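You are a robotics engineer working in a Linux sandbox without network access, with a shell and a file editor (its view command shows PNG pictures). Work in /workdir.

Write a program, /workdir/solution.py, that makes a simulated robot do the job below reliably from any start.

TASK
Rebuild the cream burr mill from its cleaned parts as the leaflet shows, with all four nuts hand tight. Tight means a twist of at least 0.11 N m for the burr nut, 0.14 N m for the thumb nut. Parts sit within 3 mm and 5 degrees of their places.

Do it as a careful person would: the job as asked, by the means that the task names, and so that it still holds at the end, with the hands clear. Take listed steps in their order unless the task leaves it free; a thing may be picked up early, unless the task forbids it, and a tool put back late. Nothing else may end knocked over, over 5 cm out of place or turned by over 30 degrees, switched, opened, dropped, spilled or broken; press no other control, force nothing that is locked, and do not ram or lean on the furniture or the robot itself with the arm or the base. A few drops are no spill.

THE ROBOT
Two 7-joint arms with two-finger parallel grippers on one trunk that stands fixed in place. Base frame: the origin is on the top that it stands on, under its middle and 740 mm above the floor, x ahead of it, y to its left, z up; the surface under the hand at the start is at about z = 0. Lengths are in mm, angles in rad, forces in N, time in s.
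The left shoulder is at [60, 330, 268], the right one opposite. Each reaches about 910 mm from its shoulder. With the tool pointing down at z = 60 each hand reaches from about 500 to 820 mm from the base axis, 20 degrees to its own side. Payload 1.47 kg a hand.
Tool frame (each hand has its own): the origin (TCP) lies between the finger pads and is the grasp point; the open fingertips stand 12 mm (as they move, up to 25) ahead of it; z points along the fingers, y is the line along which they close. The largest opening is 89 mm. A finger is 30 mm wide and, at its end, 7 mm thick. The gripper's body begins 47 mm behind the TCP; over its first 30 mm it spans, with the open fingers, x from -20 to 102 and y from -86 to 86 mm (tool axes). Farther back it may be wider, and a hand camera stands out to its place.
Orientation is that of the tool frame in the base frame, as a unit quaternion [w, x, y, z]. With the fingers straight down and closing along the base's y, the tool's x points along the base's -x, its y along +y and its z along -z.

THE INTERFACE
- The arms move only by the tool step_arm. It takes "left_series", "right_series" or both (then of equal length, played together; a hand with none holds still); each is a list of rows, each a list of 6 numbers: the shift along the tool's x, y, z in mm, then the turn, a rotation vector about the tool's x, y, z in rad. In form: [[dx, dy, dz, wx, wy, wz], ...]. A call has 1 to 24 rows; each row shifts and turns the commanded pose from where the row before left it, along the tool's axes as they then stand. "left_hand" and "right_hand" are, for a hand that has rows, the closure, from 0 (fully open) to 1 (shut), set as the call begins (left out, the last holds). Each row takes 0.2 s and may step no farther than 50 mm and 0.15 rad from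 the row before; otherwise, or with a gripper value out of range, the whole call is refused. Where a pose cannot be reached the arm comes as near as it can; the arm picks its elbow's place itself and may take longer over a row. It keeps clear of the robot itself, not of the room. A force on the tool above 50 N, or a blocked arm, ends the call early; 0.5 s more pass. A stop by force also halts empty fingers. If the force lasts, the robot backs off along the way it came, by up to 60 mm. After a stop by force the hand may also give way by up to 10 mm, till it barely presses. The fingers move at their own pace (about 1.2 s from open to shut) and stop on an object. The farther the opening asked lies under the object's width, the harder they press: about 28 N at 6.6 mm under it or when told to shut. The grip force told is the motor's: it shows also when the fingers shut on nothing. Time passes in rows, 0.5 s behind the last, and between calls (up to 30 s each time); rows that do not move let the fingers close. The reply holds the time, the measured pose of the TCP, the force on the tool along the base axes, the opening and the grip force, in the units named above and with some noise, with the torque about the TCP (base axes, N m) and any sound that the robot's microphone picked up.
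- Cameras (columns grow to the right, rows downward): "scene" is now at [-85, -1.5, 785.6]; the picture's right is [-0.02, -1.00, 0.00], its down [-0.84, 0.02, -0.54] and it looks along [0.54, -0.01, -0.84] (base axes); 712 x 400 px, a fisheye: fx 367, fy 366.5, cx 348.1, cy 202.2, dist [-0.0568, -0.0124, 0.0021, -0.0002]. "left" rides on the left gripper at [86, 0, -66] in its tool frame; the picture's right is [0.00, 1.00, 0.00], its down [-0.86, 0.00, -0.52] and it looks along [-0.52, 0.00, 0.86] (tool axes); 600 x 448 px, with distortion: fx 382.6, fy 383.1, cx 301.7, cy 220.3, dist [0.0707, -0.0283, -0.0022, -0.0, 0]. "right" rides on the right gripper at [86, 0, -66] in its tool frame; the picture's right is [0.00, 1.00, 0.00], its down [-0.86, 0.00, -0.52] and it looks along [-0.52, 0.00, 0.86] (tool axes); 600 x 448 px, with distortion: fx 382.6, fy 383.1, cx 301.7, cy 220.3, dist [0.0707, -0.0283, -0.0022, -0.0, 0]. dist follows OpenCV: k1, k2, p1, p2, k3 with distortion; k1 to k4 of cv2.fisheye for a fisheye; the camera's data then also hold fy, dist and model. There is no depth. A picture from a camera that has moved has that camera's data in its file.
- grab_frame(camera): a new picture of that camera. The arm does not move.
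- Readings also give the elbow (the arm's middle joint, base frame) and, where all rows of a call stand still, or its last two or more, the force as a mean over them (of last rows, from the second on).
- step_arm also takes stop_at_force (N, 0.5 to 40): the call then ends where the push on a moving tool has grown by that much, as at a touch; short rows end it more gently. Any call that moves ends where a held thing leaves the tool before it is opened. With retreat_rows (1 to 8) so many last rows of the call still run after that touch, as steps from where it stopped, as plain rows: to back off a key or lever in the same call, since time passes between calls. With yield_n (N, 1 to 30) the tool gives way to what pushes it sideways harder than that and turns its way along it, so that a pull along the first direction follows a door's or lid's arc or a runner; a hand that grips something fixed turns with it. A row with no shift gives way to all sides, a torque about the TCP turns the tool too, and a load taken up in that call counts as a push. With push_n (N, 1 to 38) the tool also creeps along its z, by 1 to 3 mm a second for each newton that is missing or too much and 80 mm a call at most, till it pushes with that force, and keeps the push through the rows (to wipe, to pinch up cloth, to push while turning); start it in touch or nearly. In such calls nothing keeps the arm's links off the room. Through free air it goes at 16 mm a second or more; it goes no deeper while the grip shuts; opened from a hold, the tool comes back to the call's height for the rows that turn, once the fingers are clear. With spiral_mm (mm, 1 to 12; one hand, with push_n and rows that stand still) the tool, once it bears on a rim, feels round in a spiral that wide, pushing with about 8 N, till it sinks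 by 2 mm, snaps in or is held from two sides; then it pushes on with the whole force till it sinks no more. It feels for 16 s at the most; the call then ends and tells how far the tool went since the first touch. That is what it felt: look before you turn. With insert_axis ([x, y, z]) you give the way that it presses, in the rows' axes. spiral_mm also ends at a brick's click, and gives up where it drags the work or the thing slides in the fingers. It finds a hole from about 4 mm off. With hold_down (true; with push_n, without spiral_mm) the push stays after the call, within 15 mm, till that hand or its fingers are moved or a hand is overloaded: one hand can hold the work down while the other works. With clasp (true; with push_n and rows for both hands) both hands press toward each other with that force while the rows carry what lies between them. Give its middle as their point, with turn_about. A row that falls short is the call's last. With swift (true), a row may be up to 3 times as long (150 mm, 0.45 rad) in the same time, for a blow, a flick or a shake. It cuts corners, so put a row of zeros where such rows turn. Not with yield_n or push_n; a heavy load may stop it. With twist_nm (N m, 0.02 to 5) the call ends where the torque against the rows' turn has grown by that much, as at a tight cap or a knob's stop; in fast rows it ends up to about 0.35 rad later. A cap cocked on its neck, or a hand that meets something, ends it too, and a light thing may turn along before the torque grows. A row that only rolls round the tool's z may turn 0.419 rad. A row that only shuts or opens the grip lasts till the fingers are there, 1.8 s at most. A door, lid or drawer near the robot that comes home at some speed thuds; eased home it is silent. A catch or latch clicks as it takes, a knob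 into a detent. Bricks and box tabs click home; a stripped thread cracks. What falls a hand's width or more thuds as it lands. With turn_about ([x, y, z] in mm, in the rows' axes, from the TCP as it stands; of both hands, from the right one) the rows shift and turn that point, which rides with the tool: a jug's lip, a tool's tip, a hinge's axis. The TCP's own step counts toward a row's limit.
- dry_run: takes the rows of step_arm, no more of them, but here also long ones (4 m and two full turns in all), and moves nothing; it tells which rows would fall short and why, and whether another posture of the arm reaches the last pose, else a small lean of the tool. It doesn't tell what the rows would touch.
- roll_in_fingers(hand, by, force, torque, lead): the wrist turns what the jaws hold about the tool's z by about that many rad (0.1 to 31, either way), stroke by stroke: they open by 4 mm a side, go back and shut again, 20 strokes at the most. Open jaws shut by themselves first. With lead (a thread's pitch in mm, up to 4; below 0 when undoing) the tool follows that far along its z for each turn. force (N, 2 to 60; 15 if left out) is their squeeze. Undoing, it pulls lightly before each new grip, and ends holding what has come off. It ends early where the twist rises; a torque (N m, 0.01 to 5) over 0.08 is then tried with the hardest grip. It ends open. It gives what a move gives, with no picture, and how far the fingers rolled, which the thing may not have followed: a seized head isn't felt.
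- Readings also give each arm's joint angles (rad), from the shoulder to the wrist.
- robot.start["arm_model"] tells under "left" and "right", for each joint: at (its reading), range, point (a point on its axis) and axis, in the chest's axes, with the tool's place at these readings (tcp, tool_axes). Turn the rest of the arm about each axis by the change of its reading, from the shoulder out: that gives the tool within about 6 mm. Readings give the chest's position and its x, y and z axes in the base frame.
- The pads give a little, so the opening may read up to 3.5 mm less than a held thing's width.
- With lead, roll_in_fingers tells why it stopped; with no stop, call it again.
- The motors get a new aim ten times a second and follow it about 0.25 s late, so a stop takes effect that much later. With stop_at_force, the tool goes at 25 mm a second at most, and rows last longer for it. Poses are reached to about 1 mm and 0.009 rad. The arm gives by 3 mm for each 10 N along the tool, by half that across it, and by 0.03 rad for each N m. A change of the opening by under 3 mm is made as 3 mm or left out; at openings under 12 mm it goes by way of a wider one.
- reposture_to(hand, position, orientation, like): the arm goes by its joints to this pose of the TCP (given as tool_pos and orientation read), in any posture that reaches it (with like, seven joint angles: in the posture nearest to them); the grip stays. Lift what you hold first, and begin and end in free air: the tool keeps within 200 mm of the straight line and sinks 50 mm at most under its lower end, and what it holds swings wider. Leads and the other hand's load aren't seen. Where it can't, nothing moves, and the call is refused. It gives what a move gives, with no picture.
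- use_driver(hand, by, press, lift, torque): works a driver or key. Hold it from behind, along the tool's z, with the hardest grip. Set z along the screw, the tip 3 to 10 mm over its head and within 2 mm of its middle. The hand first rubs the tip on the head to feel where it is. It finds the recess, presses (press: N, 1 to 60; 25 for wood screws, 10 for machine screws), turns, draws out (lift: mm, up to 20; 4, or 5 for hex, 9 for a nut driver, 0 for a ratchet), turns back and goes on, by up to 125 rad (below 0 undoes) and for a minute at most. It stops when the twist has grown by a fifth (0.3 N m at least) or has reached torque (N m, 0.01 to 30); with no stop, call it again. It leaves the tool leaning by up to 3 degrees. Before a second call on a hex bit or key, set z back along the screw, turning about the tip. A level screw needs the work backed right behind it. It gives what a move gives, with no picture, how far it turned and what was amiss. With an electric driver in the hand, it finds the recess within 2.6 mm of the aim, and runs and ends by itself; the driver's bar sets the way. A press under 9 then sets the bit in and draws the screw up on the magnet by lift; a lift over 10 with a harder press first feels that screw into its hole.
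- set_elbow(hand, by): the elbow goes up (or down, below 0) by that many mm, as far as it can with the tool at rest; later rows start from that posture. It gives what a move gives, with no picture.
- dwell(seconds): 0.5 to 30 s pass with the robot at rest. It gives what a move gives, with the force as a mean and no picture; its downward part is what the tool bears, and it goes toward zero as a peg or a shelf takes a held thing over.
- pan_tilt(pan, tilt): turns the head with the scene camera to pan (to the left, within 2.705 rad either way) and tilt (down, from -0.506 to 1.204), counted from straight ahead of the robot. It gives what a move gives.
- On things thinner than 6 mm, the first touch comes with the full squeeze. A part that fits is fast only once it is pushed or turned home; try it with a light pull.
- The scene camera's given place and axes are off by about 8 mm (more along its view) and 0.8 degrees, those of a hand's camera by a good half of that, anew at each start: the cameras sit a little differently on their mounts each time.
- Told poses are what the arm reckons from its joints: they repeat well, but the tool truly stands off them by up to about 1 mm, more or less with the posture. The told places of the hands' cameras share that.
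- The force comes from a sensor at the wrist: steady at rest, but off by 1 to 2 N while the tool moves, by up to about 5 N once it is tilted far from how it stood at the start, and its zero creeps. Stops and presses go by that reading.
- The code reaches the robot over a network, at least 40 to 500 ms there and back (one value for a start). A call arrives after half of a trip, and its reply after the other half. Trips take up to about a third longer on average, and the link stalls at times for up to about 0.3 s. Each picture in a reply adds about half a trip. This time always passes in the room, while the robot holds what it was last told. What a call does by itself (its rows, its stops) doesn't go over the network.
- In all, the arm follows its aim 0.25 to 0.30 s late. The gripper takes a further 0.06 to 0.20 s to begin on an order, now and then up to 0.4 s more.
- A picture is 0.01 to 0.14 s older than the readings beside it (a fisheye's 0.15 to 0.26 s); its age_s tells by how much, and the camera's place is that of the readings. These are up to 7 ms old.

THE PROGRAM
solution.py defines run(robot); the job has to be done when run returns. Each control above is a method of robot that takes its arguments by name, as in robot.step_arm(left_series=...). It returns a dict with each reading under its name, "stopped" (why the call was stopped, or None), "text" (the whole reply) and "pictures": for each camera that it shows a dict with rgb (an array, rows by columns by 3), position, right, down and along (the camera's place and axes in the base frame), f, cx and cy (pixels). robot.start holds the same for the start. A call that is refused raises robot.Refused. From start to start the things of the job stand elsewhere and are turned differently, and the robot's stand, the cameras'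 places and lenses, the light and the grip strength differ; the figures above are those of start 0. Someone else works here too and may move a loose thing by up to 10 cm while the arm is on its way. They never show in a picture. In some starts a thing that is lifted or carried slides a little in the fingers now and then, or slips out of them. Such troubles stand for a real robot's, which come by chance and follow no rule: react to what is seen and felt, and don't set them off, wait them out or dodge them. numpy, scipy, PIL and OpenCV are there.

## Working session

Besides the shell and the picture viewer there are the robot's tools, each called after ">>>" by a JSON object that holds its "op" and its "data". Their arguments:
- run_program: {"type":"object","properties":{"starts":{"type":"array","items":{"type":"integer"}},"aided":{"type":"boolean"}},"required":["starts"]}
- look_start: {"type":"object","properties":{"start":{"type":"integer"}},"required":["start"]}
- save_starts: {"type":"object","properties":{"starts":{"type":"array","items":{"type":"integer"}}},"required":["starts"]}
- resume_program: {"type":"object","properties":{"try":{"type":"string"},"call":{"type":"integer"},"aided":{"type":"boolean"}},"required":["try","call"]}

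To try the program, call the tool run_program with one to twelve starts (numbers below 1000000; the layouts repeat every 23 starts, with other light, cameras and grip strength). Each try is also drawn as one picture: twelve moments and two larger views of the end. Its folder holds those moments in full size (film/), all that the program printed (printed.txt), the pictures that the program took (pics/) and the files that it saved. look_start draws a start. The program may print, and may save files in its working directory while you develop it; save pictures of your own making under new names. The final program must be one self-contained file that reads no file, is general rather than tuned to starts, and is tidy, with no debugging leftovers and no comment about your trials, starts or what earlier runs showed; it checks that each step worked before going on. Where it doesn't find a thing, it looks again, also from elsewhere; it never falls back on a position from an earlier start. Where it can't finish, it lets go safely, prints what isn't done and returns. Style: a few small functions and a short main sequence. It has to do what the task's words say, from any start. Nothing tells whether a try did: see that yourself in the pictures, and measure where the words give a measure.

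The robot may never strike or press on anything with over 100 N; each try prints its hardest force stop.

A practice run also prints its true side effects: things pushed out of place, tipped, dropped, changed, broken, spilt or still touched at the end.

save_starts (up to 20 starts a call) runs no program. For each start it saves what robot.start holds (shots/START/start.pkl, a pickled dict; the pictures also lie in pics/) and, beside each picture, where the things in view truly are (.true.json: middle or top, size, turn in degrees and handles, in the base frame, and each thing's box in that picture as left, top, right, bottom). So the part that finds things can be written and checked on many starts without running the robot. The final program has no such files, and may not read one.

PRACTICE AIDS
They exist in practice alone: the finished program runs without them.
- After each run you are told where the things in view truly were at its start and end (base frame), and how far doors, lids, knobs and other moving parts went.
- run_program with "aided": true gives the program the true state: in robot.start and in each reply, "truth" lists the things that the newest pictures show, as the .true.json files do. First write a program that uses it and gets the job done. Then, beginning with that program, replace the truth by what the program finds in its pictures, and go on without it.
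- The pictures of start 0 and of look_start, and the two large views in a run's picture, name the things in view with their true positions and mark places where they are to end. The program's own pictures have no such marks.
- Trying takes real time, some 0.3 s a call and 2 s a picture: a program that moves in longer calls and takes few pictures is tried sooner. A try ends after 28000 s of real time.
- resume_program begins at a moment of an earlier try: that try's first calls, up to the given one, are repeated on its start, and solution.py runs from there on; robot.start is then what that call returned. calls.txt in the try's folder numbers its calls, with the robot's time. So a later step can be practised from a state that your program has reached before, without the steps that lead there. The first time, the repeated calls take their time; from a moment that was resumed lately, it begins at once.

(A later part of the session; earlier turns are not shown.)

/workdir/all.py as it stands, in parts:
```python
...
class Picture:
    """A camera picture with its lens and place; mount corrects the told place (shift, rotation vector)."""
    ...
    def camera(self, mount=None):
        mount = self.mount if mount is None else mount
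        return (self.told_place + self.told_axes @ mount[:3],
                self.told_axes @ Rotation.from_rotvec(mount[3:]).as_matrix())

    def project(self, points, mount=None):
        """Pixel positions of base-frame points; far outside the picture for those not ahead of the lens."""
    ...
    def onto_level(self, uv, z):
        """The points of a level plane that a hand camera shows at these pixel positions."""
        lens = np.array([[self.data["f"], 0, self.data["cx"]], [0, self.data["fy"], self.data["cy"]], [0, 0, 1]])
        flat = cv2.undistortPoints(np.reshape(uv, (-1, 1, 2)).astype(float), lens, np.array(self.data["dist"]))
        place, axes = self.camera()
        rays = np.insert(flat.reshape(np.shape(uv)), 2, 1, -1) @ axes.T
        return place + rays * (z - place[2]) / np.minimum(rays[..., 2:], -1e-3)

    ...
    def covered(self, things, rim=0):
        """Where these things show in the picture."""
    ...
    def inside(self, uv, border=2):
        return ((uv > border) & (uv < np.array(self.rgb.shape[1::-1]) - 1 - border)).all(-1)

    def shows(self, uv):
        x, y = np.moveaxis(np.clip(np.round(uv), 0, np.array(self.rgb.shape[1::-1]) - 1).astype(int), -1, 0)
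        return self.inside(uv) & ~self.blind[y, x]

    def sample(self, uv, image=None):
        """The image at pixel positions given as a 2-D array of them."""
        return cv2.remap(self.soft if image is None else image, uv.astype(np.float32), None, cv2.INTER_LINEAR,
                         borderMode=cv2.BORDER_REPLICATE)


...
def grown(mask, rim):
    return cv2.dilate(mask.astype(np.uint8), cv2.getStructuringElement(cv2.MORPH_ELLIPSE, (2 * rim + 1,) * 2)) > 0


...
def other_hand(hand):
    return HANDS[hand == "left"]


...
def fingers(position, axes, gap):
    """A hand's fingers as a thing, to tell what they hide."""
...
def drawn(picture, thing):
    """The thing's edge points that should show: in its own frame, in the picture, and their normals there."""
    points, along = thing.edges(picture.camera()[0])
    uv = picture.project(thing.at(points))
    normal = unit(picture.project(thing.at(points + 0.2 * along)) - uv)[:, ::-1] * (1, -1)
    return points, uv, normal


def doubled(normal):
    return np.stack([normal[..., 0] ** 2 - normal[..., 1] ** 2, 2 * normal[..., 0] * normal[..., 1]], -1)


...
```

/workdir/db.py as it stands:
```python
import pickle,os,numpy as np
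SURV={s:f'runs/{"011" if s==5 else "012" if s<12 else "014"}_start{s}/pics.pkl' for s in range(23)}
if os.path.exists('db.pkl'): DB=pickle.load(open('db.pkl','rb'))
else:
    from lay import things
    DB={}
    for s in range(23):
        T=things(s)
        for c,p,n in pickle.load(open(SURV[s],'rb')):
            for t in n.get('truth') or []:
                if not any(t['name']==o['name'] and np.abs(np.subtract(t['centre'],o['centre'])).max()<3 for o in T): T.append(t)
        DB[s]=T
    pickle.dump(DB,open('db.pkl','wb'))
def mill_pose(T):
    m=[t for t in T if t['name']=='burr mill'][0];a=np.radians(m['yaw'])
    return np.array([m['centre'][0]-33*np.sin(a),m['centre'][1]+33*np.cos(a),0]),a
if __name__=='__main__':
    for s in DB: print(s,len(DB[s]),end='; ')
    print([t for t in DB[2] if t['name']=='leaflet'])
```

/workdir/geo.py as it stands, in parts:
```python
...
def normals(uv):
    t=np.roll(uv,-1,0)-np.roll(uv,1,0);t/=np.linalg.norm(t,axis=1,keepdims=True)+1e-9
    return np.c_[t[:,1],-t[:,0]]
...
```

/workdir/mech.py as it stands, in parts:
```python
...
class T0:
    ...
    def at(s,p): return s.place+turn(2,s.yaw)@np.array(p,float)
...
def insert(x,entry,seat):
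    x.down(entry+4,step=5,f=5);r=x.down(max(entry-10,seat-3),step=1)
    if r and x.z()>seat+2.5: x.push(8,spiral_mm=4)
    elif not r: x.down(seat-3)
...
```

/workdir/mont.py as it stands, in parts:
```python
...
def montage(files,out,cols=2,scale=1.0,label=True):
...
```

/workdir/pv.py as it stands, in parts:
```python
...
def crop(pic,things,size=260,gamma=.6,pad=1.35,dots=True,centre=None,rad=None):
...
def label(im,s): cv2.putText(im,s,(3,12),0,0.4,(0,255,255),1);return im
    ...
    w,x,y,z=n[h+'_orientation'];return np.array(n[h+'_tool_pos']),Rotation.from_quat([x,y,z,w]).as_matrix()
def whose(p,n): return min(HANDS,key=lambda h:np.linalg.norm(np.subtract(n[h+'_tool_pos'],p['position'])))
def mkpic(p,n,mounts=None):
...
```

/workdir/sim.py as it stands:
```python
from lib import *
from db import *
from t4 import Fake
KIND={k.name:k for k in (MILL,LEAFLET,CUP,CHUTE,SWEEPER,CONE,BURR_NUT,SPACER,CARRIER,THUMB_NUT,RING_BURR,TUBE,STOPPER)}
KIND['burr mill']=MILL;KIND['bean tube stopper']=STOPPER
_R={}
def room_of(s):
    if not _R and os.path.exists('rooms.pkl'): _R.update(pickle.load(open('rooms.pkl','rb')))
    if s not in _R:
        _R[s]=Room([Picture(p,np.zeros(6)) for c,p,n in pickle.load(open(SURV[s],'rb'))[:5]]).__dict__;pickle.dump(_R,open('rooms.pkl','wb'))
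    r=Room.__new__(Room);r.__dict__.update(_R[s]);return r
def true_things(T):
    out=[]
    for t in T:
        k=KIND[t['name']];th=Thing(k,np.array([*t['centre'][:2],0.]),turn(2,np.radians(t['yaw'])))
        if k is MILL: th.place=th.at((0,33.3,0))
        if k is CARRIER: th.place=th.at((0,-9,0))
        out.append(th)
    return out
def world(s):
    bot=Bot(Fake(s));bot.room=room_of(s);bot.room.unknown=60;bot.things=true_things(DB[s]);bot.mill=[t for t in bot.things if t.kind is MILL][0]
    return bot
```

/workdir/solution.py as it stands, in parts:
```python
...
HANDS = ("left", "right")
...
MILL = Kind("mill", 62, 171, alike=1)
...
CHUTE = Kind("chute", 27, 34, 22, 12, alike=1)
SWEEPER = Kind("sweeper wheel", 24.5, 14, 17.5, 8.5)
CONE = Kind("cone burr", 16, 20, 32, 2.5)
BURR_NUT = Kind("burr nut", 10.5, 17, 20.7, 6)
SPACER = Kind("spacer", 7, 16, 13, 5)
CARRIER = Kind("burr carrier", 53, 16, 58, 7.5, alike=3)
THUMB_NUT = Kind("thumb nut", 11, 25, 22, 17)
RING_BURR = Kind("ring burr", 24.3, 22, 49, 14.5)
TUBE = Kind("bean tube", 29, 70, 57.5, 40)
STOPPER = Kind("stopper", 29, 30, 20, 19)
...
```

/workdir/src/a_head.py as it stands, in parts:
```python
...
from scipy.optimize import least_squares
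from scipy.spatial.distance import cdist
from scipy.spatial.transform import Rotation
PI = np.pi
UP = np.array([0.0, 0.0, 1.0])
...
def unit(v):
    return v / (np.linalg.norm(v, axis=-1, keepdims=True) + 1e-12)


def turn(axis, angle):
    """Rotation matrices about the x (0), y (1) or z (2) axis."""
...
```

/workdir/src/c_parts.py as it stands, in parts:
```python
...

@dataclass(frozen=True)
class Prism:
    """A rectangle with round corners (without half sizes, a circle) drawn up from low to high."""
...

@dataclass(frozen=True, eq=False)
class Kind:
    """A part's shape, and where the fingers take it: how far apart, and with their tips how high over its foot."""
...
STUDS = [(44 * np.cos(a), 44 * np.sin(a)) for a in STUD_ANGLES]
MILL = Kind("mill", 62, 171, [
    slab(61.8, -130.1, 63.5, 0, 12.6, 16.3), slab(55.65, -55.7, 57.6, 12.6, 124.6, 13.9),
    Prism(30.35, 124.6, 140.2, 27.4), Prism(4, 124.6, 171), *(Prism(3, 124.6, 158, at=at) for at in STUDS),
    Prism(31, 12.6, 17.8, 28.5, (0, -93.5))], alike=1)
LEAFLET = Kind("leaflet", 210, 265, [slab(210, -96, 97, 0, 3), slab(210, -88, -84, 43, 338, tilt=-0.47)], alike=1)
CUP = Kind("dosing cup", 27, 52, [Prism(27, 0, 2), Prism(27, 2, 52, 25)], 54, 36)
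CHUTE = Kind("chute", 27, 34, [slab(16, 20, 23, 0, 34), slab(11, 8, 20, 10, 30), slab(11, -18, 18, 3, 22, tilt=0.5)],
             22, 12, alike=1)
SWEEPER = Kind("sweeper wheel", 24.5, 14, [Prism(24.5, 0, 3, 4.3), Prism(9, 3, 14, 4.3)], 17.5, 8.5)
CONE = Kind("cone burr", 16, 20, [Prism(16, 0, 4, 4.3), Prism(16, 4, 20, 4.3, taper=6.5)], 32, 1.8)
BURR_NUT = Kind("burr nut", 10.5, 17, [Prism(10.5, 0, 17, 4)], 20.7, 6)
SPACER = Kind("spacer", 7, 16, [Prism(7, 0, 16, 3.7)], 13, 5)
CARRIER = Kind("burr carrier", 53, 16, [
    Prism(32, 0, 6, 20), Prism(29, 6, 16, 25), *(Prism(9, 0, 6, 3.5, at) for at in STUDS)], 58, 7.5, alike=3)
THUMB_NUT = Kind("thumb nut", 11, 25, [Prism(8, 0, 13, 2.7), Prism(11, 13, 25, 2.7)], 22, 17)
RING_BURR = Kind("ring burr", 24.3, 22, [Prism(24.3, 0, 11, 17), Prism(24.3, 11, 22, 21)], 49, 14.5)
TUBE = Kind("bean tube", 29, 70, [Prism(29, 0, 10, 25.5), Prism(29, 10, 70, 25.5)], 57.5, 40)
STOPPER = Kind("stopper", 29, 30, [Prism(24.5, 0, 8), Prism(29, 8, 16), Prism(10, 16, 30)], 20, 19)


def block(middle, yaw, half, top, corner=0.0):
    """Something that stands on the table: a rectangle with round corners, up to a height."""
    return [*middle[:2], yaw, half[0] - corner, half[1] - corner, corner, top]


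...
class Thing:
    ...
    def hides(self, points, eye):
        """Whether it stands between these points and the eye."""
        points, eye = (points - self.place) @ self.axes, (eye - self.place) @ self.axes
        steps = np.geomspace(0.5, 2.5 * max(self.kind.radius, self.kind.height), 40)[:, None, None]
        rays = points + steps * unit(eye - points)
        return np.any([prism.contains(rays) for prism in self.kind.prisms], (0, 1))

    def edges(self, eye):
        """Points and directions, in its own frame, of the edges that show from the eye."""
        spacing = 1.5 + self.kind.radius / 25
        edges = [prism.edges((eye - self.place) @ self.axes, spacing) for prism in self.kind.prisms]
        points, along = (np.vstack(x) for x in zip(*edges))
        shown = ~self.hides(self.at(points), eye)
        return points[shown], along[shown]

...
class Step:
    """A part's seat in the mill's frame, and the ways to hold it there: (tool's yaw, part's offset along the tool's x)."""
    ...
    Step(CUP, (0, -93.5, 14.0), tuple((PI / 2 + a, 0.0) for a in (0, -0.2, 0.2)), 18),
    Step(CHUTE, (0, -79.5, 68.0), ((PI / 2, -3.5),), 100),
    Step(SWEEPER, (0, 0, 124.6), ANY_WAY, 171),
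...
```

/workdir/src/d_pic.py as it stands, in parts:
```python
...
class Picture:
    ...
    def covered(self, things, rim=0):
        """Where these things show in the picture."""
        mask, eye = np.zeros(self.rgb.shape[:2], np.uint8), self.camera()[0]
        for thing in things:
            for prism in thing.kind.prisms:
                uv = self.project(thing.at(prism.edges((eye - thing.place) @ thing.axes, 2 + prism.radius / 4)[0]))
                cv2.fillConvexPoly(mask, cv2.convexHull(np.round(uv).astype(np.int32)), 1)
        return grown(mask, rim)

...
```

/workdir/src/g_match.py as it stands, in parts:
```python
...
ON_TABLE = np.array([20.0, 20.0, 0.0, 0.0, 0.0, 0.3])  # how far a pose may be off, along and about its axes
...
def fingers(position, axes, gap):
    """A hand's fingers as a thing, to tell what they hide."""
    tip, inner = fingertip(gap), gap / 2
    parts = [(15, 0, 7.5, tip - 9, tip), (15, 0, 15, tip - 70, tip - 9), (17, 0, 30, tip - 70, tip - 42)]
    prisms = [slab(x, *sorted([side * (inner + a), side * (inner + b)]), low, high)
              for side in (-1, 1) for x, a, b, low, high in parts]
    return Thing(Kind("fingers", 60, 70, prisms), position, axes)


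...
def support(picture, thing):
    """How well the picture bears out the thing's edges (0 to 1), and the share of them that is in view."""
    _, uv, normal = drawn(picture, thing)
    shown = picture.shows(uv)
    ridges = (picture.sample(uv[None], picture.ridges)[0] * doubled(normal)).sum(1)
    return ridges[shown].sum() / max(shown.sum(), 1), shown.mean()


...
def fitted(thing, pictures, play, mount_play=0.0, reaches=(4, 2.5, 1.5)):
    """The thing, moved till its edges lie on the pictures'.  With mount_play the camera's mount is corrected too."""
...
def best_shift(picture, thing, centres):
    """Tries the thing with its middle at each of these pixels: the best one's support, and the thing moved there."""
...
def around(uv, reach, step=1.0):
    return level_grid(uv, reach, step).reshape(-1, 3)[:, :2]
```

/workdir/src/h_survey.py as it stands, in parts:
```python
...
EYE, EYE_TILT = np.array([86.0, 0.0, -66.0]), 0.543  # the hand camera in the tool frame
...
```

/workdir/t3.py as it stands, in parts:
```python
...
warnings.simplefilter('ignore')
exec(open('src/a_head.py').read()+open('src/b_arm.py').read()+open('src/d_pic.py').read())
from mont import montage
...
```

```bash
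cd /workdir
python3 - <<'E'
import re
s=open('/workdir/pv.py').read()
s=s[:s.index('def whose')]+'''CAM=np.array([[0,1,0],[-0.856,0,-0.517],[-0.517,0,0.856]]).T
def mkpic(p,mount=None,gap=89,n=None,h=None):
    pic=Picture(p,np.zeros(6) if mount is None else mount.copy());ax=pic.told_axes@CAM.T;u,_,v=np.linalg.svd(ax);ax=u@v
    pic.tool=pic.told_place-ax@EYE,ax
    if n is not None:
        gap=n[h+'_finger_gap'];pic.tool=np.array(n[h+'_tool_pos']),ax;pic.told_place=pic.tool[0]+ax@EYE
    pic.gap=gap;pic.blind=pic.covered([fingers(*pic.tool,gap)],3);return pic
'''
open('/workdir/pv.py','w').write(s)
E
cat > p2.py <<'E'
from pv import *
x,_=pickle.load(open('ba2.pkl','rb'));M={'left':x[:6].copy(),'right':x[6:12].copy()}
print(x[:12]*[1,1,1,100,100,100,1,1,1,100,100,100])
P=pickle.load(open('runs/006_start2/pics.pkl','rb'));T=true_things(DB[2])
ims=[]
for (tag,p,n),gap in zip(P[:4]+[P[6],P[21]],(70.7,44.9,18,0,18,58)):
    pic=mkpic(p,M['right'],gap);im=(255*(pic.rgb[...,::-1]/255.)**.6).astype(np.uint8)
    m=pic.covered([fingers(*pic.tool,gap)]);im[m&grown(~m,1)]=(0,255,0);ims.append(im[180:])
montage(ims,'v/a.png',3,0.9)
E
python3 p2.py; grep -n "fingers" e*.py | head -3
```

```text
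[-0.3 -1.8  1.  -0.6  0.   0.4 -0.7 -0.4 -2.  -0.1  1.1 -0.6]
e3.py:18:        if c in (0.3,0.6,0.8,1.0): snap('fingers',h)
```

```bash
cd /workdir && sed -i 's/(70.7,44.9,18,0,18,58)/(61.9,36,18,0,18,58)/' p2.py && python3 p2.py
```

```text
[-0.3 -1.8  1.  -0.6  0.   0.4 -0.7 -0.4 -2.  -0.1  1.1 -0.6]
```

View /workdir/v/a.png

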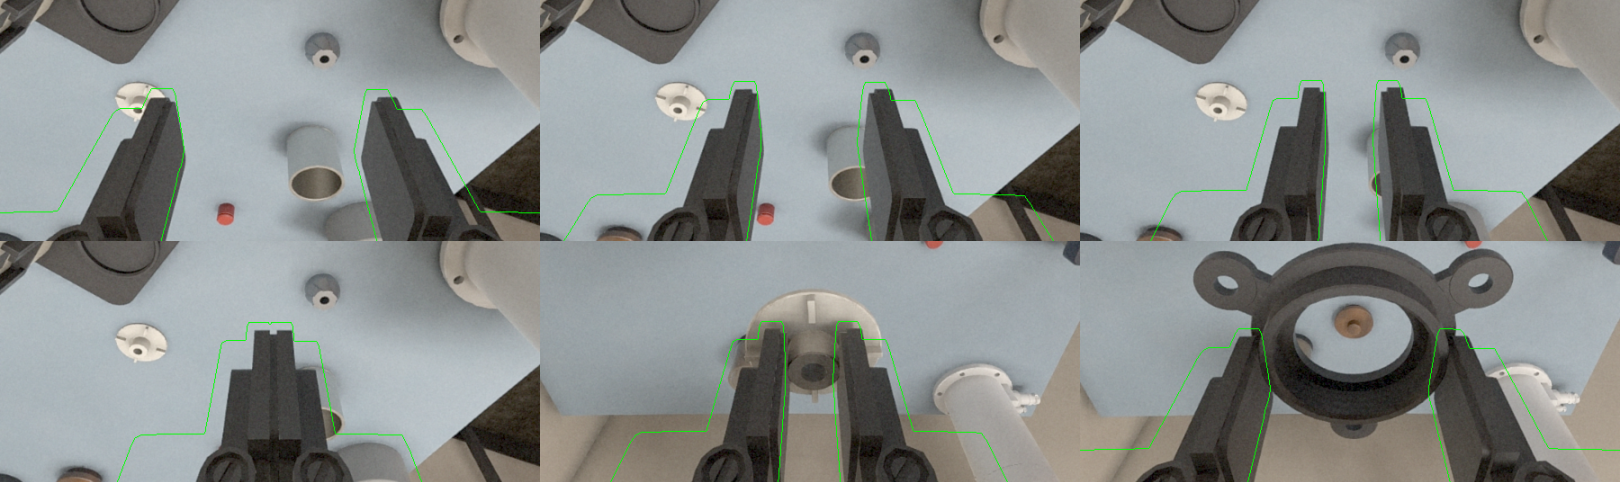

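```bash
cd /workdir && python3 - <<'E'
s=open('src/g_match.py').read()
s=s.replace("parts = [(15, 0, 7.5, tip - 9, tip), (15, 0, 15, tip - 70, tip - 9), (17, 0, 30, tip - 70, tip - 42)]","parts = [(14.5, 0, 7.5, tip - 20, tip), (14.5, 0, 15, tip - 70, tip - 18), (15, 0, 30, tip - 75, tip - 50)]")
open('src/g_match.py','w').write(s)
E
cat > p3.py <<'E'
from pv import *
x,_=pickle.load(open('ba2.pkl','rb'));M={'left':x[:6].copy(),'right':x[6:12].copy()}
P=pickle.load(open('runs/006_start2/pics.pkl','rb'));T=true_things(DB[2])
K=dict(sweeper=SWEEPER,cone=CONE,ring=RING_BURR,carrier=CARRIER,spacer=SPACER,thumb=THUMB_NUT,nut=BURR_NUT,stopper=STOPPER,tube=TUBE,chute=CHUTE)
ims=[]
for tag,p,n in P:
    if not tag.endswith('above'): continue
    k=K[tag.split('_')[0]];h='left' if k in (STOPPER,TUBE,CHUTE) else 'right'
    pic=mkpic(p,M[h],k.width+24)
    t=min((t for t in T if t.kind is k),key=lambda t:np.linalg.norm((t.place-pic.tool[0])[:2]))
    t0=time.time();s,t1=best_shift(pic,t,around(pic.project(t.middle),25));f=fitted(t1,[pic],ON_TABLE*[1,1,1,1,1,k.alike<24])
    print(tag,round(s,2),np.round(support(pic,f),2),f.place-t.place,round(np.degrees(f.yaw-t.yaw),1),round(time.time()-t0,2))
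    ims.append(label(crop(pic,[f],320),tag))
montage(ims,'v/a.png',5,1)
E
python3 p3.py
```

```text
sweeper_above 0.45 [0.5 1. ] [0.2 0.5 0. ] 0.0 0.07
cone_above 0.29 [0.3 1. ] [0.5 0.1 0. ] 0.0 0.06
ring_above 0.28 [0.2 1. ] [-0.2 -0.1  0. ] 0.0 0.06
carrier_above 0.23 [0.2 1. ] [-0.1 -0.5  0. ] 1.0 0.08
spacer_above 0.52 [0.5 1. ] [-1.6  1.3  0. ] 0.0 0.05
thumb_above 0.34 [0.4 1. ] [-1.   1.6  0. ] 0.0 0.07
nut_above 0.53 [0.5 1. ] [ 0.  -0.2  0. ] 0.0 0.06
stopper_above 0.5 [0.5 1. ] [ 3.2 -0.5  0. ] 0.0 0.07
tube_above 0.44 [0.5 1. ] [1.8 2.3 0. ] 0.0 0.07
chute_above 0.55 [0.6 1. ] [2.5 3.9 0. ] -0.9 0.06
```

View /workdir/v/a.png

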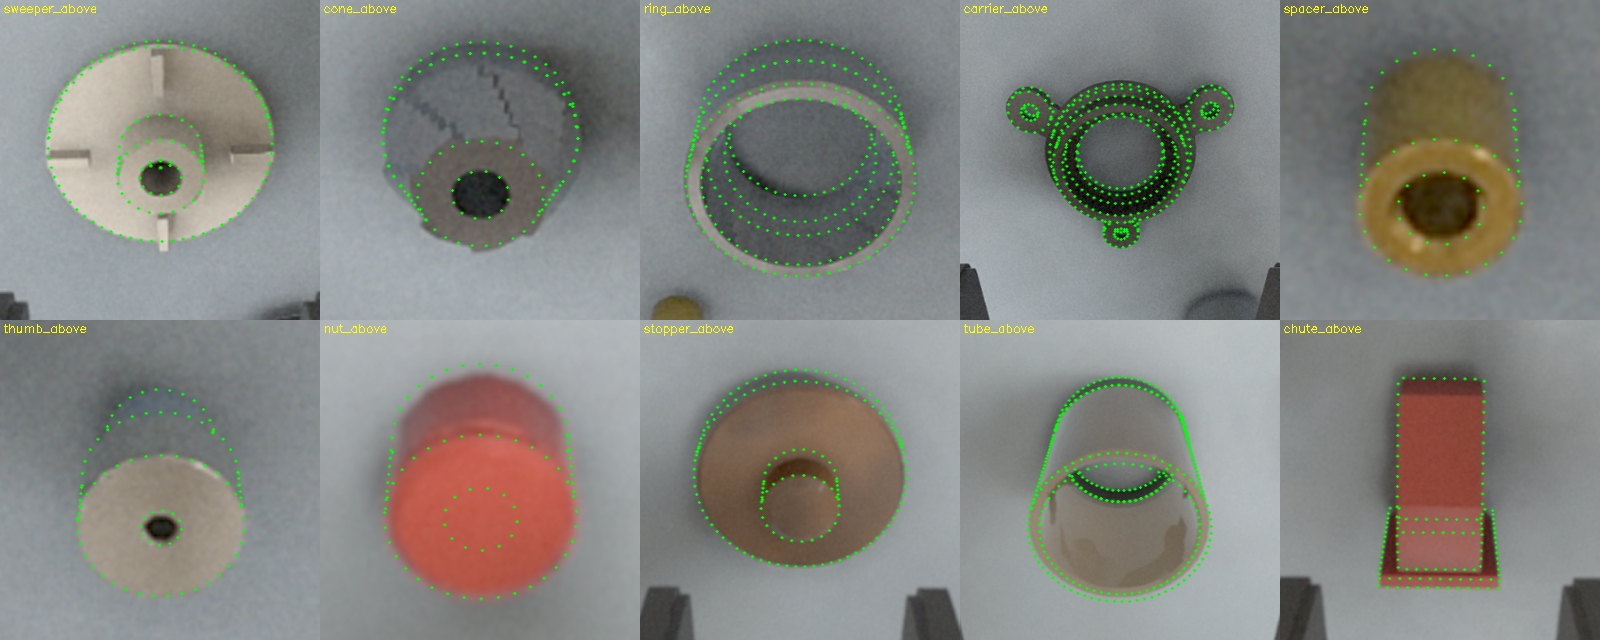

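```bash
cd /workdir && cat > p4.py <<'E'
from pv import *
x,_=pickle.load(open('ba2.pkl','rb'));M={'left':x[:6].copy(),'right':x[6:12].copy()}
P=pickle.load(open('runs/005_start2/pics.pkl','rb'));T=true_things(DB[2])
ims=[]
def best_mount(p,t):
    out=[]
    for h in HANDS:
        pic=mkpic(p,M[h]);out.append((support(pic,t)[0],h,pic))
    return max(out,key=lambda o:o[0])[1:]
for tag,p,n in P:
    if tag not in ('chute','nut','stopper','cup'): continue
    pic=mkpic(p);c=pic.onto_level(np.array([300.,220]),10)
    t=min((t for t in T if t.kind is not MILL),key=lambda t:np.linalg.norm((t.place-c)[:2]))
    h='left' if tag in('chute','stopper','tube') else 'right';pic=mkpic(p,M[h])
    s,t1=best_shift(pic,t,around(pic.project(t.middle),15));f=fitted(t1,[pic],ON_TABLE*[1,1,1,1,1,t.kind.alike<24])
    print(tag,t.kind.name,f.place-t.place,(pic.camera()[0]-t.place)@t.axes)
    ims.append(label(crop(pic,[f],400,pad=1.2),tag))
montage(ims,'v/a.png',4,1)
E
python3 p4.py
```

```text
chute chute [0.8 0.8 0. ] [ 15.3  10.7 185. ]
chute chute [-2.9  1.4  0. ] [128.1  98.6 118.8]
chute chute [-0.6  3.8  0. ] [104.2  -4.7 125.5]
cup dosing cup [-0.9  1.9  0. ] [-30.5 160.1 131. ]
cup dosing cup [-0.   2.6  0. ] [ 50.5  92.3 137.9]
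nut burr nut [-0.6  2.4  0. ] [  4.   19.5 180.4]
nut burr nut [-1.  5.  0.] [ 35.2 159.3 113. ]
nut burr nut [0.8 3.7 0. ] [ 83.3  64.8 120.8]
stopper stopper [1.4 2.5 0. ] [-10.6 -15.6 182.9]
stopper stopper [5.3 2.9 0. ] [-100.7 -126.2  115.8]
stopper stopper [ 4.4 -0.8  0. ] [-101.2  -20.7  123.6]
```

View /workdir/v/a.png

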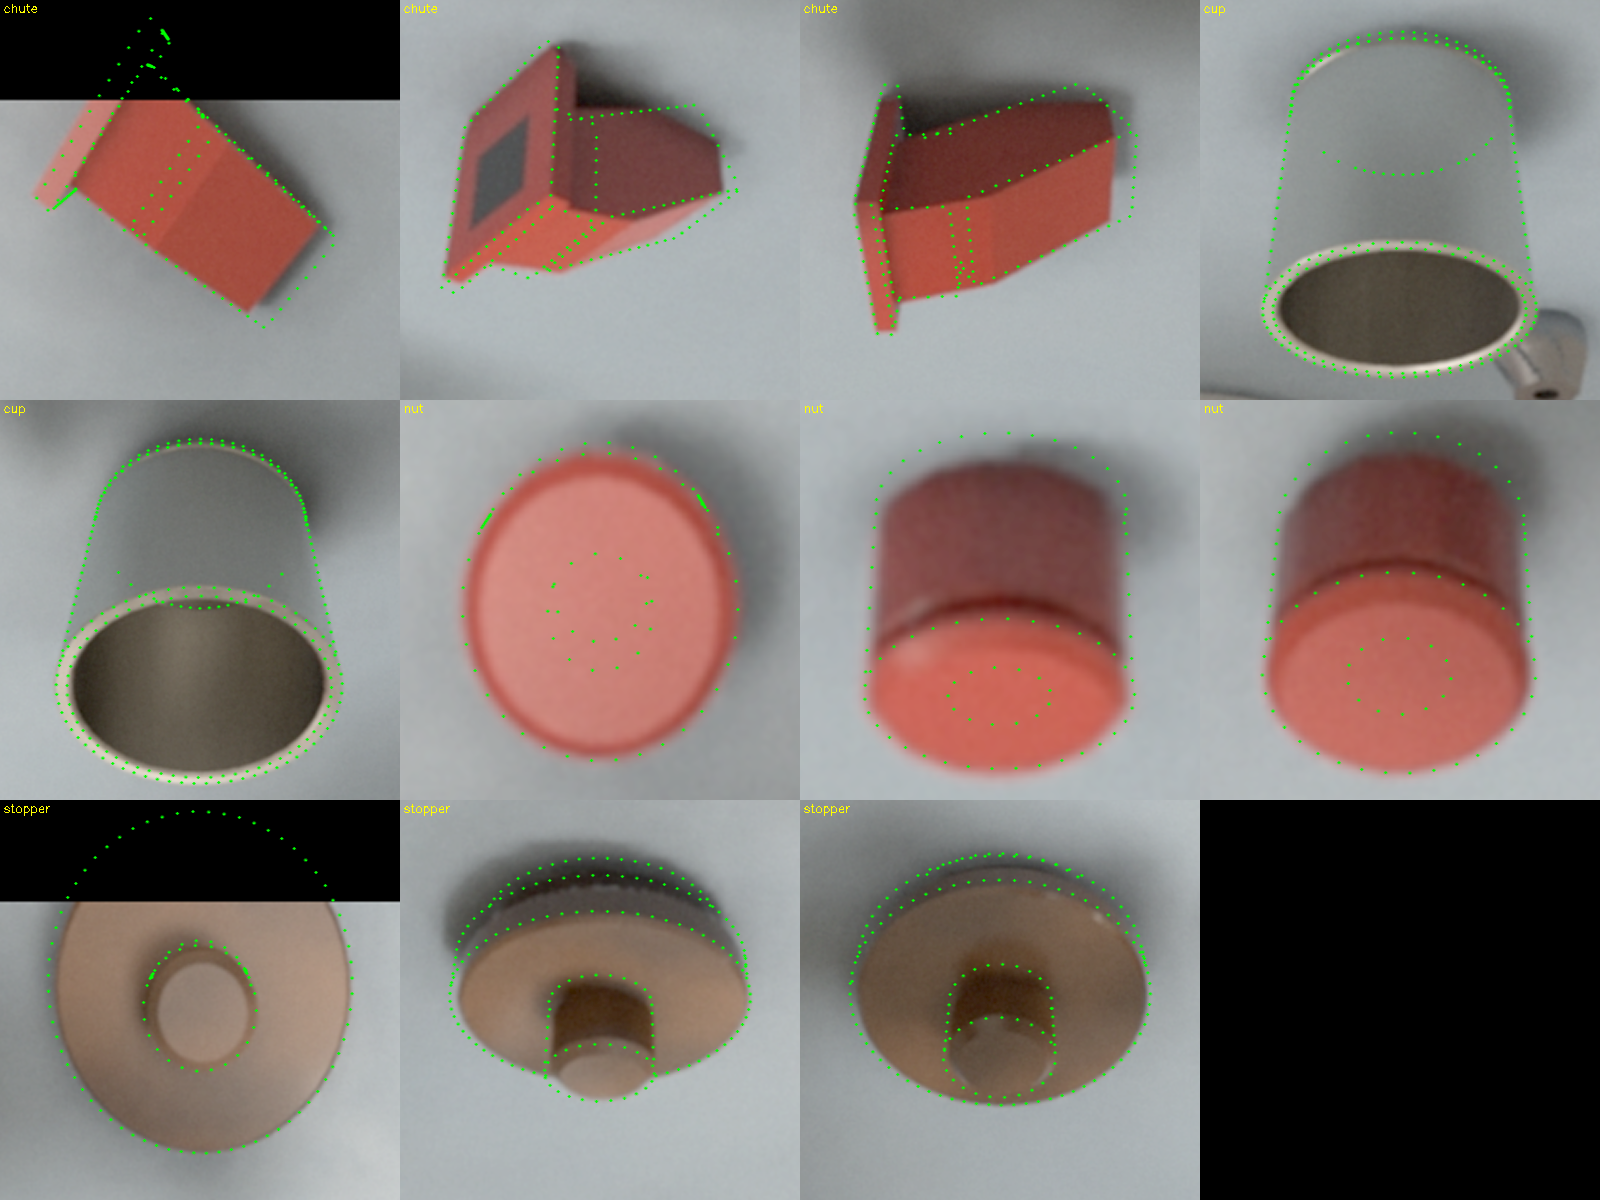

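```bash
cd /workdir && python3 -c "
from db import *
seen=set()
for t in DB[2]:
    if t['name'] not in seen: seen.add(t['name']);print(t)
" | cut -c1-220
cat > p5.py <<'E'
from pv import *
x,_=pickle.load(open('ba2.pkl','rb'));M={'left':x[:6].copy(),'right':x[6:12].copy()}
P=pickle.load(open('runs/005_start2/pics.pkl','rb'));T=true_things(DB[2])
t=[t for t in T if t.kind is CHUTE][0]
ims=[]
for i in (26,27):
  for h in HANDS:
    pic=mkpic(P[i][1],M[h])
    y,z=np.meshgrid(np.arange(-30,30,.15),np.arange(45,-15,-.15));g=t.at(np.stack([11+0*y,y,z],-1))
    im=(255*(pic.sample(pic.project(g),pic.rgb)[...,::-1]/255.)**.6).astype(np.uint8).copy()
    for v in range(-30,50,10):
        cv2.line(im,(int((v+30)/.15),0),(int((v+30)/.15),400),(0,255,0),1);cv2.line(im,(0,int((45-v)/.15)),(400,int((45-v)/.15)),(0,255,0),1)
    ims.append(label(im,h))
montage(ims,'v/a.png',4,1)
E
python3 p5.py
```

```text
{'name': 'burr mill', 'centre': [416.0, -218.0, 86.0], 'size': [124.0, 194.0, 171.0], 'yaw': -106.0, 'tilt': 0, 'foot_top_z': [0.0, 171.0], 'box': [291, 111, 355, 209]}
{'name': 'dosing cup', 'centre': [135.0, -108.0, 26.0], 'size': [54.0, 54.0, 52.0], 'yaw': -9.0, 'tilt': 0, 'foot_top_z': [0.0, 52.0], 'box': [319, 268, 345, 299]}
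{'name': 'chute', 'centre': [544.0, -63.0, 17.0], 'size': [32.0, 46.0, 34.0], 'yaw': 77.0, 'tilt': 0, 'foot_top_z': [0.0, 34.0], 'box': [244, 153, 259, 171]}
{'name': 'sweeper wheel', 'centre': [317.0, -91.0, 7.0], 'size': [49.0, 49.0, 14.0], 'yaw': -90.0, 'tilt': 0, 'foot_top_z': [0.0, 14.0], 'box': [283, 217, 304, 235]}
{'name': 'cone burr', 'centre': [184.0, -222.0, 10.0], 'size': [32.0, 32.0, 20.0], 'yaw': 46.0, 'tilt': 0, 'foot_top_z': [0.0, 20.0], 'box': [361, 240, 376, 254]}
{'name': 'burr carrier', 'centre': [354.0, -415.0, 8.0], 'size': [95.0, 88.0, 16.0], 'yaw': 48.0, 'tilt': 0, 'foot_top_z': [0.0, 16.0], 'box': [385, 147, 395, 168]}
{'name': 'spacer', 'centre': [448.0, -506.0, 8.0], 'size': [14.0, 14.0, 16.0], 'yaw': 155.0, 'tilt': 0, 'foot_top_z': [0.0, 16.0]}
{'name': 'bean tube', 'centre': [422.0, 234.0, 35.0], 'size': [58.0, 58.0, 70.0], 'yaw': -76.0, 'tilt': 0, 'foot_top_z': [0.0, 70.0], 'box': [145, 221, 176, 254]}
{'name': 'bean tube stopper', 'centre': [328.0, 176.0, 15.0], 'size': [58.0, 58.0, 30.0], 'yaw': 106.0, 'tilt': 0, 'foot_top_z': [0.0, 30.0], 'box': [181, 253, 204, 276]}
{'name': 'burr nut', 'centre': [177.0, 42.0, 9.0], 'size': [21.0, 21.0, 17.0], 'yaw': 14.0, 'tilt': 0, 'foot_top_z': [0.0, 17.0], 'box': [259, 293, 270, 303]}
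{'name': 'thumb nut', 'centre': [374.0, -593.0, 13.0], 'size': [22.0, 22.0, 25.0], 'yaw': 116.0, 'tilt': 0, 'foot_top_z': [0.0, 25.0]}
{'name': 'leaflet', 'centre': [583.0, -607.0, 133.0], 'size': [420.0, 193.0, 265.0], 'yaw': -93.0, 'tilt': 0, 'foot_top_z': [0.0, 265.0], 'box': [340, 14, 484, 134]}
{'name': 'ring burr', 'centre': [232.0, -391.0, 11.0], 'size': [49.0, 49.0, 22.0], 'yaw': 110.0, 'tilt': 0, 'foot_top_z': [0.0, 22.0]}
```

View /workdir/v/a.png

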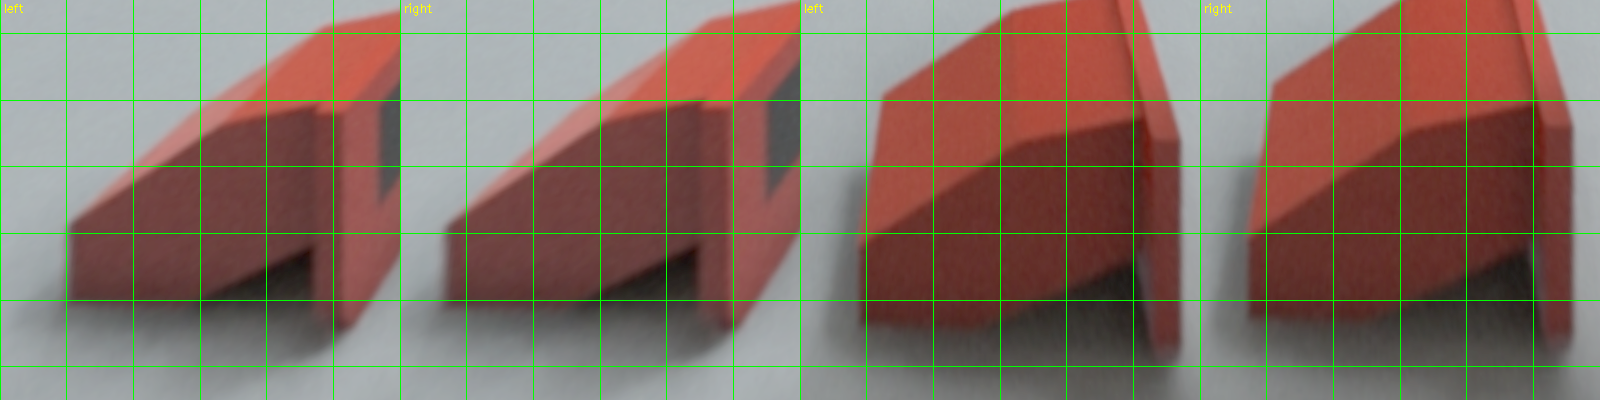

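```bash
cd /workdir && python3 - <<'E'
s=open('src/c_parts.py').read()
a=s.index('@dataclass(frozen=True)\nclass Prism');b=s.index('@dataclass(frozen=True, eq=False)\nclass Kind')
new='''CIRCLE = turn(2, np.arange(36) * PI / 18)[:, :, 0]
LYING = np.roll(np.eye(3), 1, 0)  # axes of a prism that runs along x, with its outline given in y and z


def strung(starts, ends, spacing):
    """Evenly spaced points along a row of lines, and the lines' direction at each."""
    reach = np.r_[0, np.cumsum(np.linalg.norm(ends - starts, axis=1))]
    marks = np.arange(spacing / 2, reach[-1], spacing)
    line = np.searchsorted(reach, marks) - 1
    along = unit(ends - starts)[line]
    return starts[line] + (marks - reach[line])[:, None] * along, along


class Prism:
    """The hull of circles round some corners, drawn up from low to high.

    Its radius, and that of a hole through it, may be given as a pair: at the foot and at the top.
    """

    def __init__(self, radius, low, high, hole=0.0, corners=((0, 0),), axes=np.eye(3)):
        self.heights, self.holes, self.axes = np.array([low, high]), np.broadcast_to(hole, 2), axes
        self.middle = np.r_[np.mean(corners, 0), 0]
        rims = [(np.insert(np.array(corners, float), 2, z, 1)[:, None] + r * CIRCLE).reshape(-1, 3)
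                for r, z in zip(np.broadcast_to(radius, 2), self.heights)]
        self.foot, self.top = (rim[ConvexHull(rims[0][:, :2]).vertices] @ axes.T for rim in rims)
        self.corners = np.vstack([self.foot, self.top])
        along = unit(np.roll(self.foot, -1, 0) - self.foot)
        self.sharp = (along * np.roll(along, 1, 0)).sum(1) < 0.95
        self.normals = np.vstack([unit(np.cross(along, self.top - self.foot)), -axes[:, 2], axes[:, 2]])
        self.offsets = (self.corners @ self.normals.T).max(0)
        self.rims = [self.foot, self.top] + [(self.middle + z * UP + r * CIRCLE) @ axes.T
                                             for r, z in zip(self.holes, self.heights) if r]

    def edges(self, eye, spacing):
        """Points and directions of its rims, of its sharp sides and of those that the eye's rays graze."""
        facing = (self.normals @ eye > self.offsets)[:-2]
        sides = self.sharp | (facing != np.roll(facing, 1))
        return strung(np.vstack(self.rims + [self.foot[sides]]),
                      np.vstack([np.roll(rim, -1, 0) for rim in self.rims] + [self.top[sides]]), spacing)

    def hides(self, points, eye, skin=0.25):
        rays = eye - points
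        toward = rays @ self.normals.T + 1e-9
        meet = (self.offsets - skin - points @ self.normals.T) / toward
        enter, leave = np.where(toward < 0, meet, 0).max(1, initial=0), np.where(toward > 0, meet, 1).min(1, initial=1)
        ends = (points + np.stack([enter, leave])[..., None] * rays) @ self.axes - self.middle
        in_hole = np.hypot(ends[..., 0], ends[..., 1]) < np.interp(ends[..., 2], self.heights, self.holes) + skin
        return (enter < leave) & ~in_hole.all(0)


def slab(half_x, near, far, low, high, corner=0.0):
    return Prism(corner, low, high, 0, [(x * (half_x - corner), y) for x in (-1, 1) for y in (near + corner, far - corner)])


'''
s=s[:a]+new+s[b:]
a=s.index('MILL = Kind(');b=s.index('def block(')
s=s[:a]+'''MILL = Kind("mill", 62, 171, [
    slab(61.8, -130.1, 63.5, 0, 12.6, 16.3), slab(55.65, -55.7, 57.6, 12.6, 124.6, 13.9),
    Prism(30.35, 124.6, 140.2, 27.4), Prism(4, 124.6, 171), *(Prism(3, 124.6, 158, 0, [at]) for at in STUDS),
    Prism(31, 12.6, 17.8, 28.5, [(0, -93.5)])], alike=1)
LEAFLET = Kind("leaflet", 210, 265, [Prism(0, -210, 210, 0, [(-96, 0), (97, 0), (35, 265)], LYING)], alike=1)
CUP = Kind("dosing cup", 27, 52, [Prism(27, 0, 52, 25)], 54, 36)
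CHUTE = Kind("chute", 27, 34, [
    slab(16, 20, 23, 0, 34), Prism(0, -11, 11, 0, [(-23, 0), (-4, 0), (20, 10), (20, 31), (0, 28), (-23, 12)], LYING)],
    22, 12, alike=1)
SWEEPER = Kind("sweeper wheel", 24.5, 14, [Prism(24.5, 0, 3, 4.3), Prism(9, 3, 14, 4.3)], 17.5, 8.5)
CONE = Kind("cone burr", 16, 20, [Prism(16, 0, 4, 4.3), Prism((16, 9.5), 4, 20, 4.3)], 32, 1.8)
BURR_NUT = Kind("burr nut", 10.5, 17, [Prism(10.2, 0, 13.5), Prism((10.5, 9.3), 13.5, 17)], 20.7, 6)
SPACER = Kind("spacer", 7, 16, [Prism(7, 0, 16, 3.7)], 13, 5)
CARRIER = Kind("burr carrier", 53, 16, [
    Prism(32, 0, 6, 20), Prism(29, 6, 16, 25), *(Prism(9, 0, 6, 3.5, [at]) for at in STUDS)], 58, 7.5, alike=3)
THUMB_NUT = Kind("thumb nut", 11, 25, [Prism(8, 0, 13, 2.7), Prism(11, 13, 25, 2.7)], 22, 17)
RING_BURR = Kind("ring burr", 24.3, 22, [Prism(24.3, 0, 22, (17, 21))], 49, 14.5)
TUBE = Kind("bean tube", 29, 70, [Prism(29, 0, 10, 25.5), Prism(29, 10, 70, 25.5)], 57.5, 40)
STOPPER = Kind("stopper", 29, 30, [Prism(24.5, 0, 8), Prism(29, 8, 16), Prism(10, 16, 30)], 20, 19)


'''+s[b:]
a=s.index('        steps = np.geomspace');b=s.index('    def edges(self, eye):')
s=s[:a]+'''        return np.any([prism.hides(points, eye) for prism in self.kind.prisms], 0)

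'''+s[b:]
s=s.replace("Step(CHUTE, (0, -79.5, 68.0)","Step(CHUTE, (0, -80.0, 75.0)")
open('src/c_parts.py','w').write(s)
s=open('src/a_head.py').read()
s=s.replace("from scipy.spatial.distance","from scipy.spatial import ConvexHull\nfrom scipy.spatial.distance")
open('src/a_head.py','w').write(s)
s=open('src/d_pic.py').read()
s=s.replace('''        mask, eye = np.zeros(self.rgb.shape[:2], np.uint8), self.camera()[0]''','''        mask = np.zeros(self.rgb.shape[:2], np.uint8)''')
s=s.replace("uv = self.project(thing.at(prism.edges((eye - thing.place) @ thing.axes, 2 + prism.radius / 4)[0]))","uv = self.project(thing.at(prism.corners))")
open('src/d_pic.py','w').write(s)
E
python3 p3.py
```

```text
sweeper_above 0.44 [0.4 1. ] [0.2 0.4 0. ] 0.0 0.06
cone_above 0.3 [0.3 1. ] [0.5 0.1 0. ] 0.0 0.06
ring_above 0.35 [0.3 1. ] [-0.1 -0.2  0. ] 0.0 0.06
carrier_above 0.21 [0.2 1. ] [ 0.  -0.4  0. ] 0.9 0.07
spacer_above 0.52 [0.6 1. ] [-1.6  1.3  0. ] 0.0 0.05
thumb_above 0.36 [0.4 1. ] [-1.1  1.6  0. ] 0.0 0.06
nut_above 0.62 [0.6 1. ] [ 0.4  1.  -0. ] 0.0 0.05
stopper_above 0.5 [0.5 1. ] [ 3.2 -0.5  0. ] 0.0 0.05
tube_above 0.46 [0.5 1. ] [1.8 2.5 0. ] 0.0 0.06
chute_above 0.59 [0.6 1. ] [2.3 3.9 0. ] -0.9 0.05
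```

```bash
cd /workdir && cat > p6.py <<'E'
from pv import *
x,_=pickle.load(open('ba2.pkl','rb'));M={'left':x[:6].copy(),'right':x[6:12].copy()}
P5=pickle.load(open('runs/005_start2/pics.pkl','rb'));P6=pickle.load(open('runs/006_start2/pics.pkl','rb'));T=true_things(DB[2])
K=dict(sweeper=SWEEPER,cone=CONE,ring=RING_BURR,carrier=CARRIER,spacer=SPACER,thumb=THUMB_NUT,nut=BURR_NUT,stopper=STOPPER,tube=TUBE,chute=CHUTE,cup=CUP)
def views(name):
    k=K[name];out=[]
    own='left' if k in (STOPPER,TUBE,CHUTE) else 'right'
    for i,(tag,p,n) in enumerate(P6):
        if not tag.startswith(name+'_'): continue
        side=tag.endswith('side');h=other_hand(own) if side else own
        pic=mkpic(p,M[h],89 if side else k.width+(0 if tag.endswith('held') else 24))
        tr=[t for t in n['truth'] if KIND[t['name']] is k]
        if not tr: continue
        tr=min(tr,key=lambda t:np.linalg.norm(np.subtract(t['centre'],pic.tool[0])) if not side else -t['centre'][2])
        t=true_things([tr])[0];t.place[2]=tr['foot_top_z'][0]
        out.append((tag,pic,t,t.place[2]>5))
    for tag,p,n in P5[8:]:
        for t in T:
            if t.kind is not k: continue
            pic=mkpic(p,M['right']);uv=pic.project(t.middle)
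            if pic.inside(uv,50) and pic.shows(uv) and np.linalg.norm(pic.camera()[0]-t.middle)<260 and not T[0].hides(t.place[None],pic.camera()[0])[0]: out.append((tag,pic,t,False))
    res=[]
    for tag,pic,t,free in out:
        c=around(pic.project(t.middle),16)
        _,uv,nm=drawn(pic,t);tried=c[:,None]+uv-pic.project(t.middle)
        sc=((pic.sample(tried,pic.ridges)*doubled(nm)).sum(-1)*pic.shows(tried)).sum(1);d=c[sc.argmax()]-pic.project(t.middle)
        e,ax=pic.camera();t=replace(t,place=t.place+ax[:,:2]@d*((t.middle-e)@ax[:,2])/382)
        play=np.array([5,5,2,0.02*free,0.02*free,0.1*(k.alike<24)])
        res.append((tag,pic,fitted(t,[pic],play),play))
    return res
SH=dict(
 sweeper=(lambda p:[Prism(p[0],0,p[1],p[3]),Prism(p[2],p[1],14,p[3])],[24.5,3,9,4.3]),
 cone=(lambda p:[Prism(p[0],0,p[1],p[3]),Prism((p[0],p[2]),p[1],20,p[3])],[16,4,9.5,4.3]),
 ring=(lambda p:[Prism(p[0],0,22,(p[1],p[2]))],[24.3,17,21]),
 carrier=(lambda p:[Prism(p[0],0,p[1],p[2]),Prism(p[3],p[1],16,p[4]),*(Prism(p[5],0,p[1],p[6],[np.array(a)*p[7]/44]) for a in STUDS)],[33,6,20,29,25,9,4,44]),
 spacer=(lambda p:[Prism(p[0],0,16,p[1])],[7,3.7]),
 thumb=(lambda p:[Prism(p[0],0,p[1],p[3]),Prism(p[2],p[1],25,p[3])],[8,13,11,2.7]),
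 nut=(lambda p:[Prism(p[0],0,p[1]),Prism((p[2],p[3]),p[1],17)],[10.2,13.5,10.5,9.3]),
 stopper=(lambda p:[Prism(p[0],0,p[1]),Prism(p[2],p[1],p[3]),Prism(p[4],p[3],30)],[24.5,8,29,16,10]),
 tube=(lambda p:[Prism(p[0],0,p[1],p[2]),Prism(p[3],p[1],70,p[4])],[29,10,25.5,29,25.5]),
 cup=(lambda p:[Prism(p[0],0,52,p[1])],[27,25]))
def score(V,k,refit):
    s=0
    for i,(tag,pic,t,play) in enumerate(V):
        t=replace(t,kind=k)
        if refit: t=fitted(t,[pic],play,reaches=(2,1.5));V[i]=(tag,pic,t,play)
        s+=support(pic,t)[0]
    return s/len(V)
if __name__=='__main__':
  ims=[]
  for name in sys.argv[1:]:
    V=views(name);f,p=SH[name];p=np.array(p,float);mk=lambda p:replace(K[name],prisms=f(p))
    s0=score(V,mk(p),True)
    for rep in range(4):
        for j in range(len(p)):
            ds=np.arange(-8,9)*(0.25 if rep<2 else .1);sc=[score(V,mk(p+d*np.eye(len(p))[j]),False) for d in ds]
            p[j]+=ds[np.argmax(np.convolve(sc,[.25,.5,.25],'same'))]
        s1=score(V,mk(p),True)
    print(name,len(V),round(s0,2),round(s1,2),p)
    for tag,pic,t,play in [v for v in V if v[0].endswith(('side','held','above'))][:4]: ims.append(label(crop(pic,[t],400 if len(sys.argv)<5 else 260,pad=1.1),tag))
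  montage(ims,'v/a.png',4 if len(sys.argv)<5 else 6,1)
E
python3 p6.py sweeper cone ring spacer nut tube cup;  python3 p6.py carrier thumb stopper
```

```text
sweeper 8 0.54 0.54 [24.5  2.8  8.8  4.2]
cone 5 0.13 0.15 [16.   3.5 10.1  4.4]
ring 5 0.42 0.43 [24.3 17.4 21. ]
spacer 5 0.47 0.49 [7.  3.5]
nut 7 0.55 0.62 [10.3 15.3 10.4  9. ]
tube 6 0.5 0.54 [29.  10.7 26.  29.  26.2]
cup 3 0.53 0.62 [27.2 24.2]
carrier 5 0.32 0.37 [33.4  5.7 20.  28.9 24.9  9.   3.5 44. ]
thumb 5 0.46 0.48 [ 8.1 13.1 11.   2.3]
stopper 8 0.54 0.55 [24.4  7.9 29.  16.1  9.9]
```

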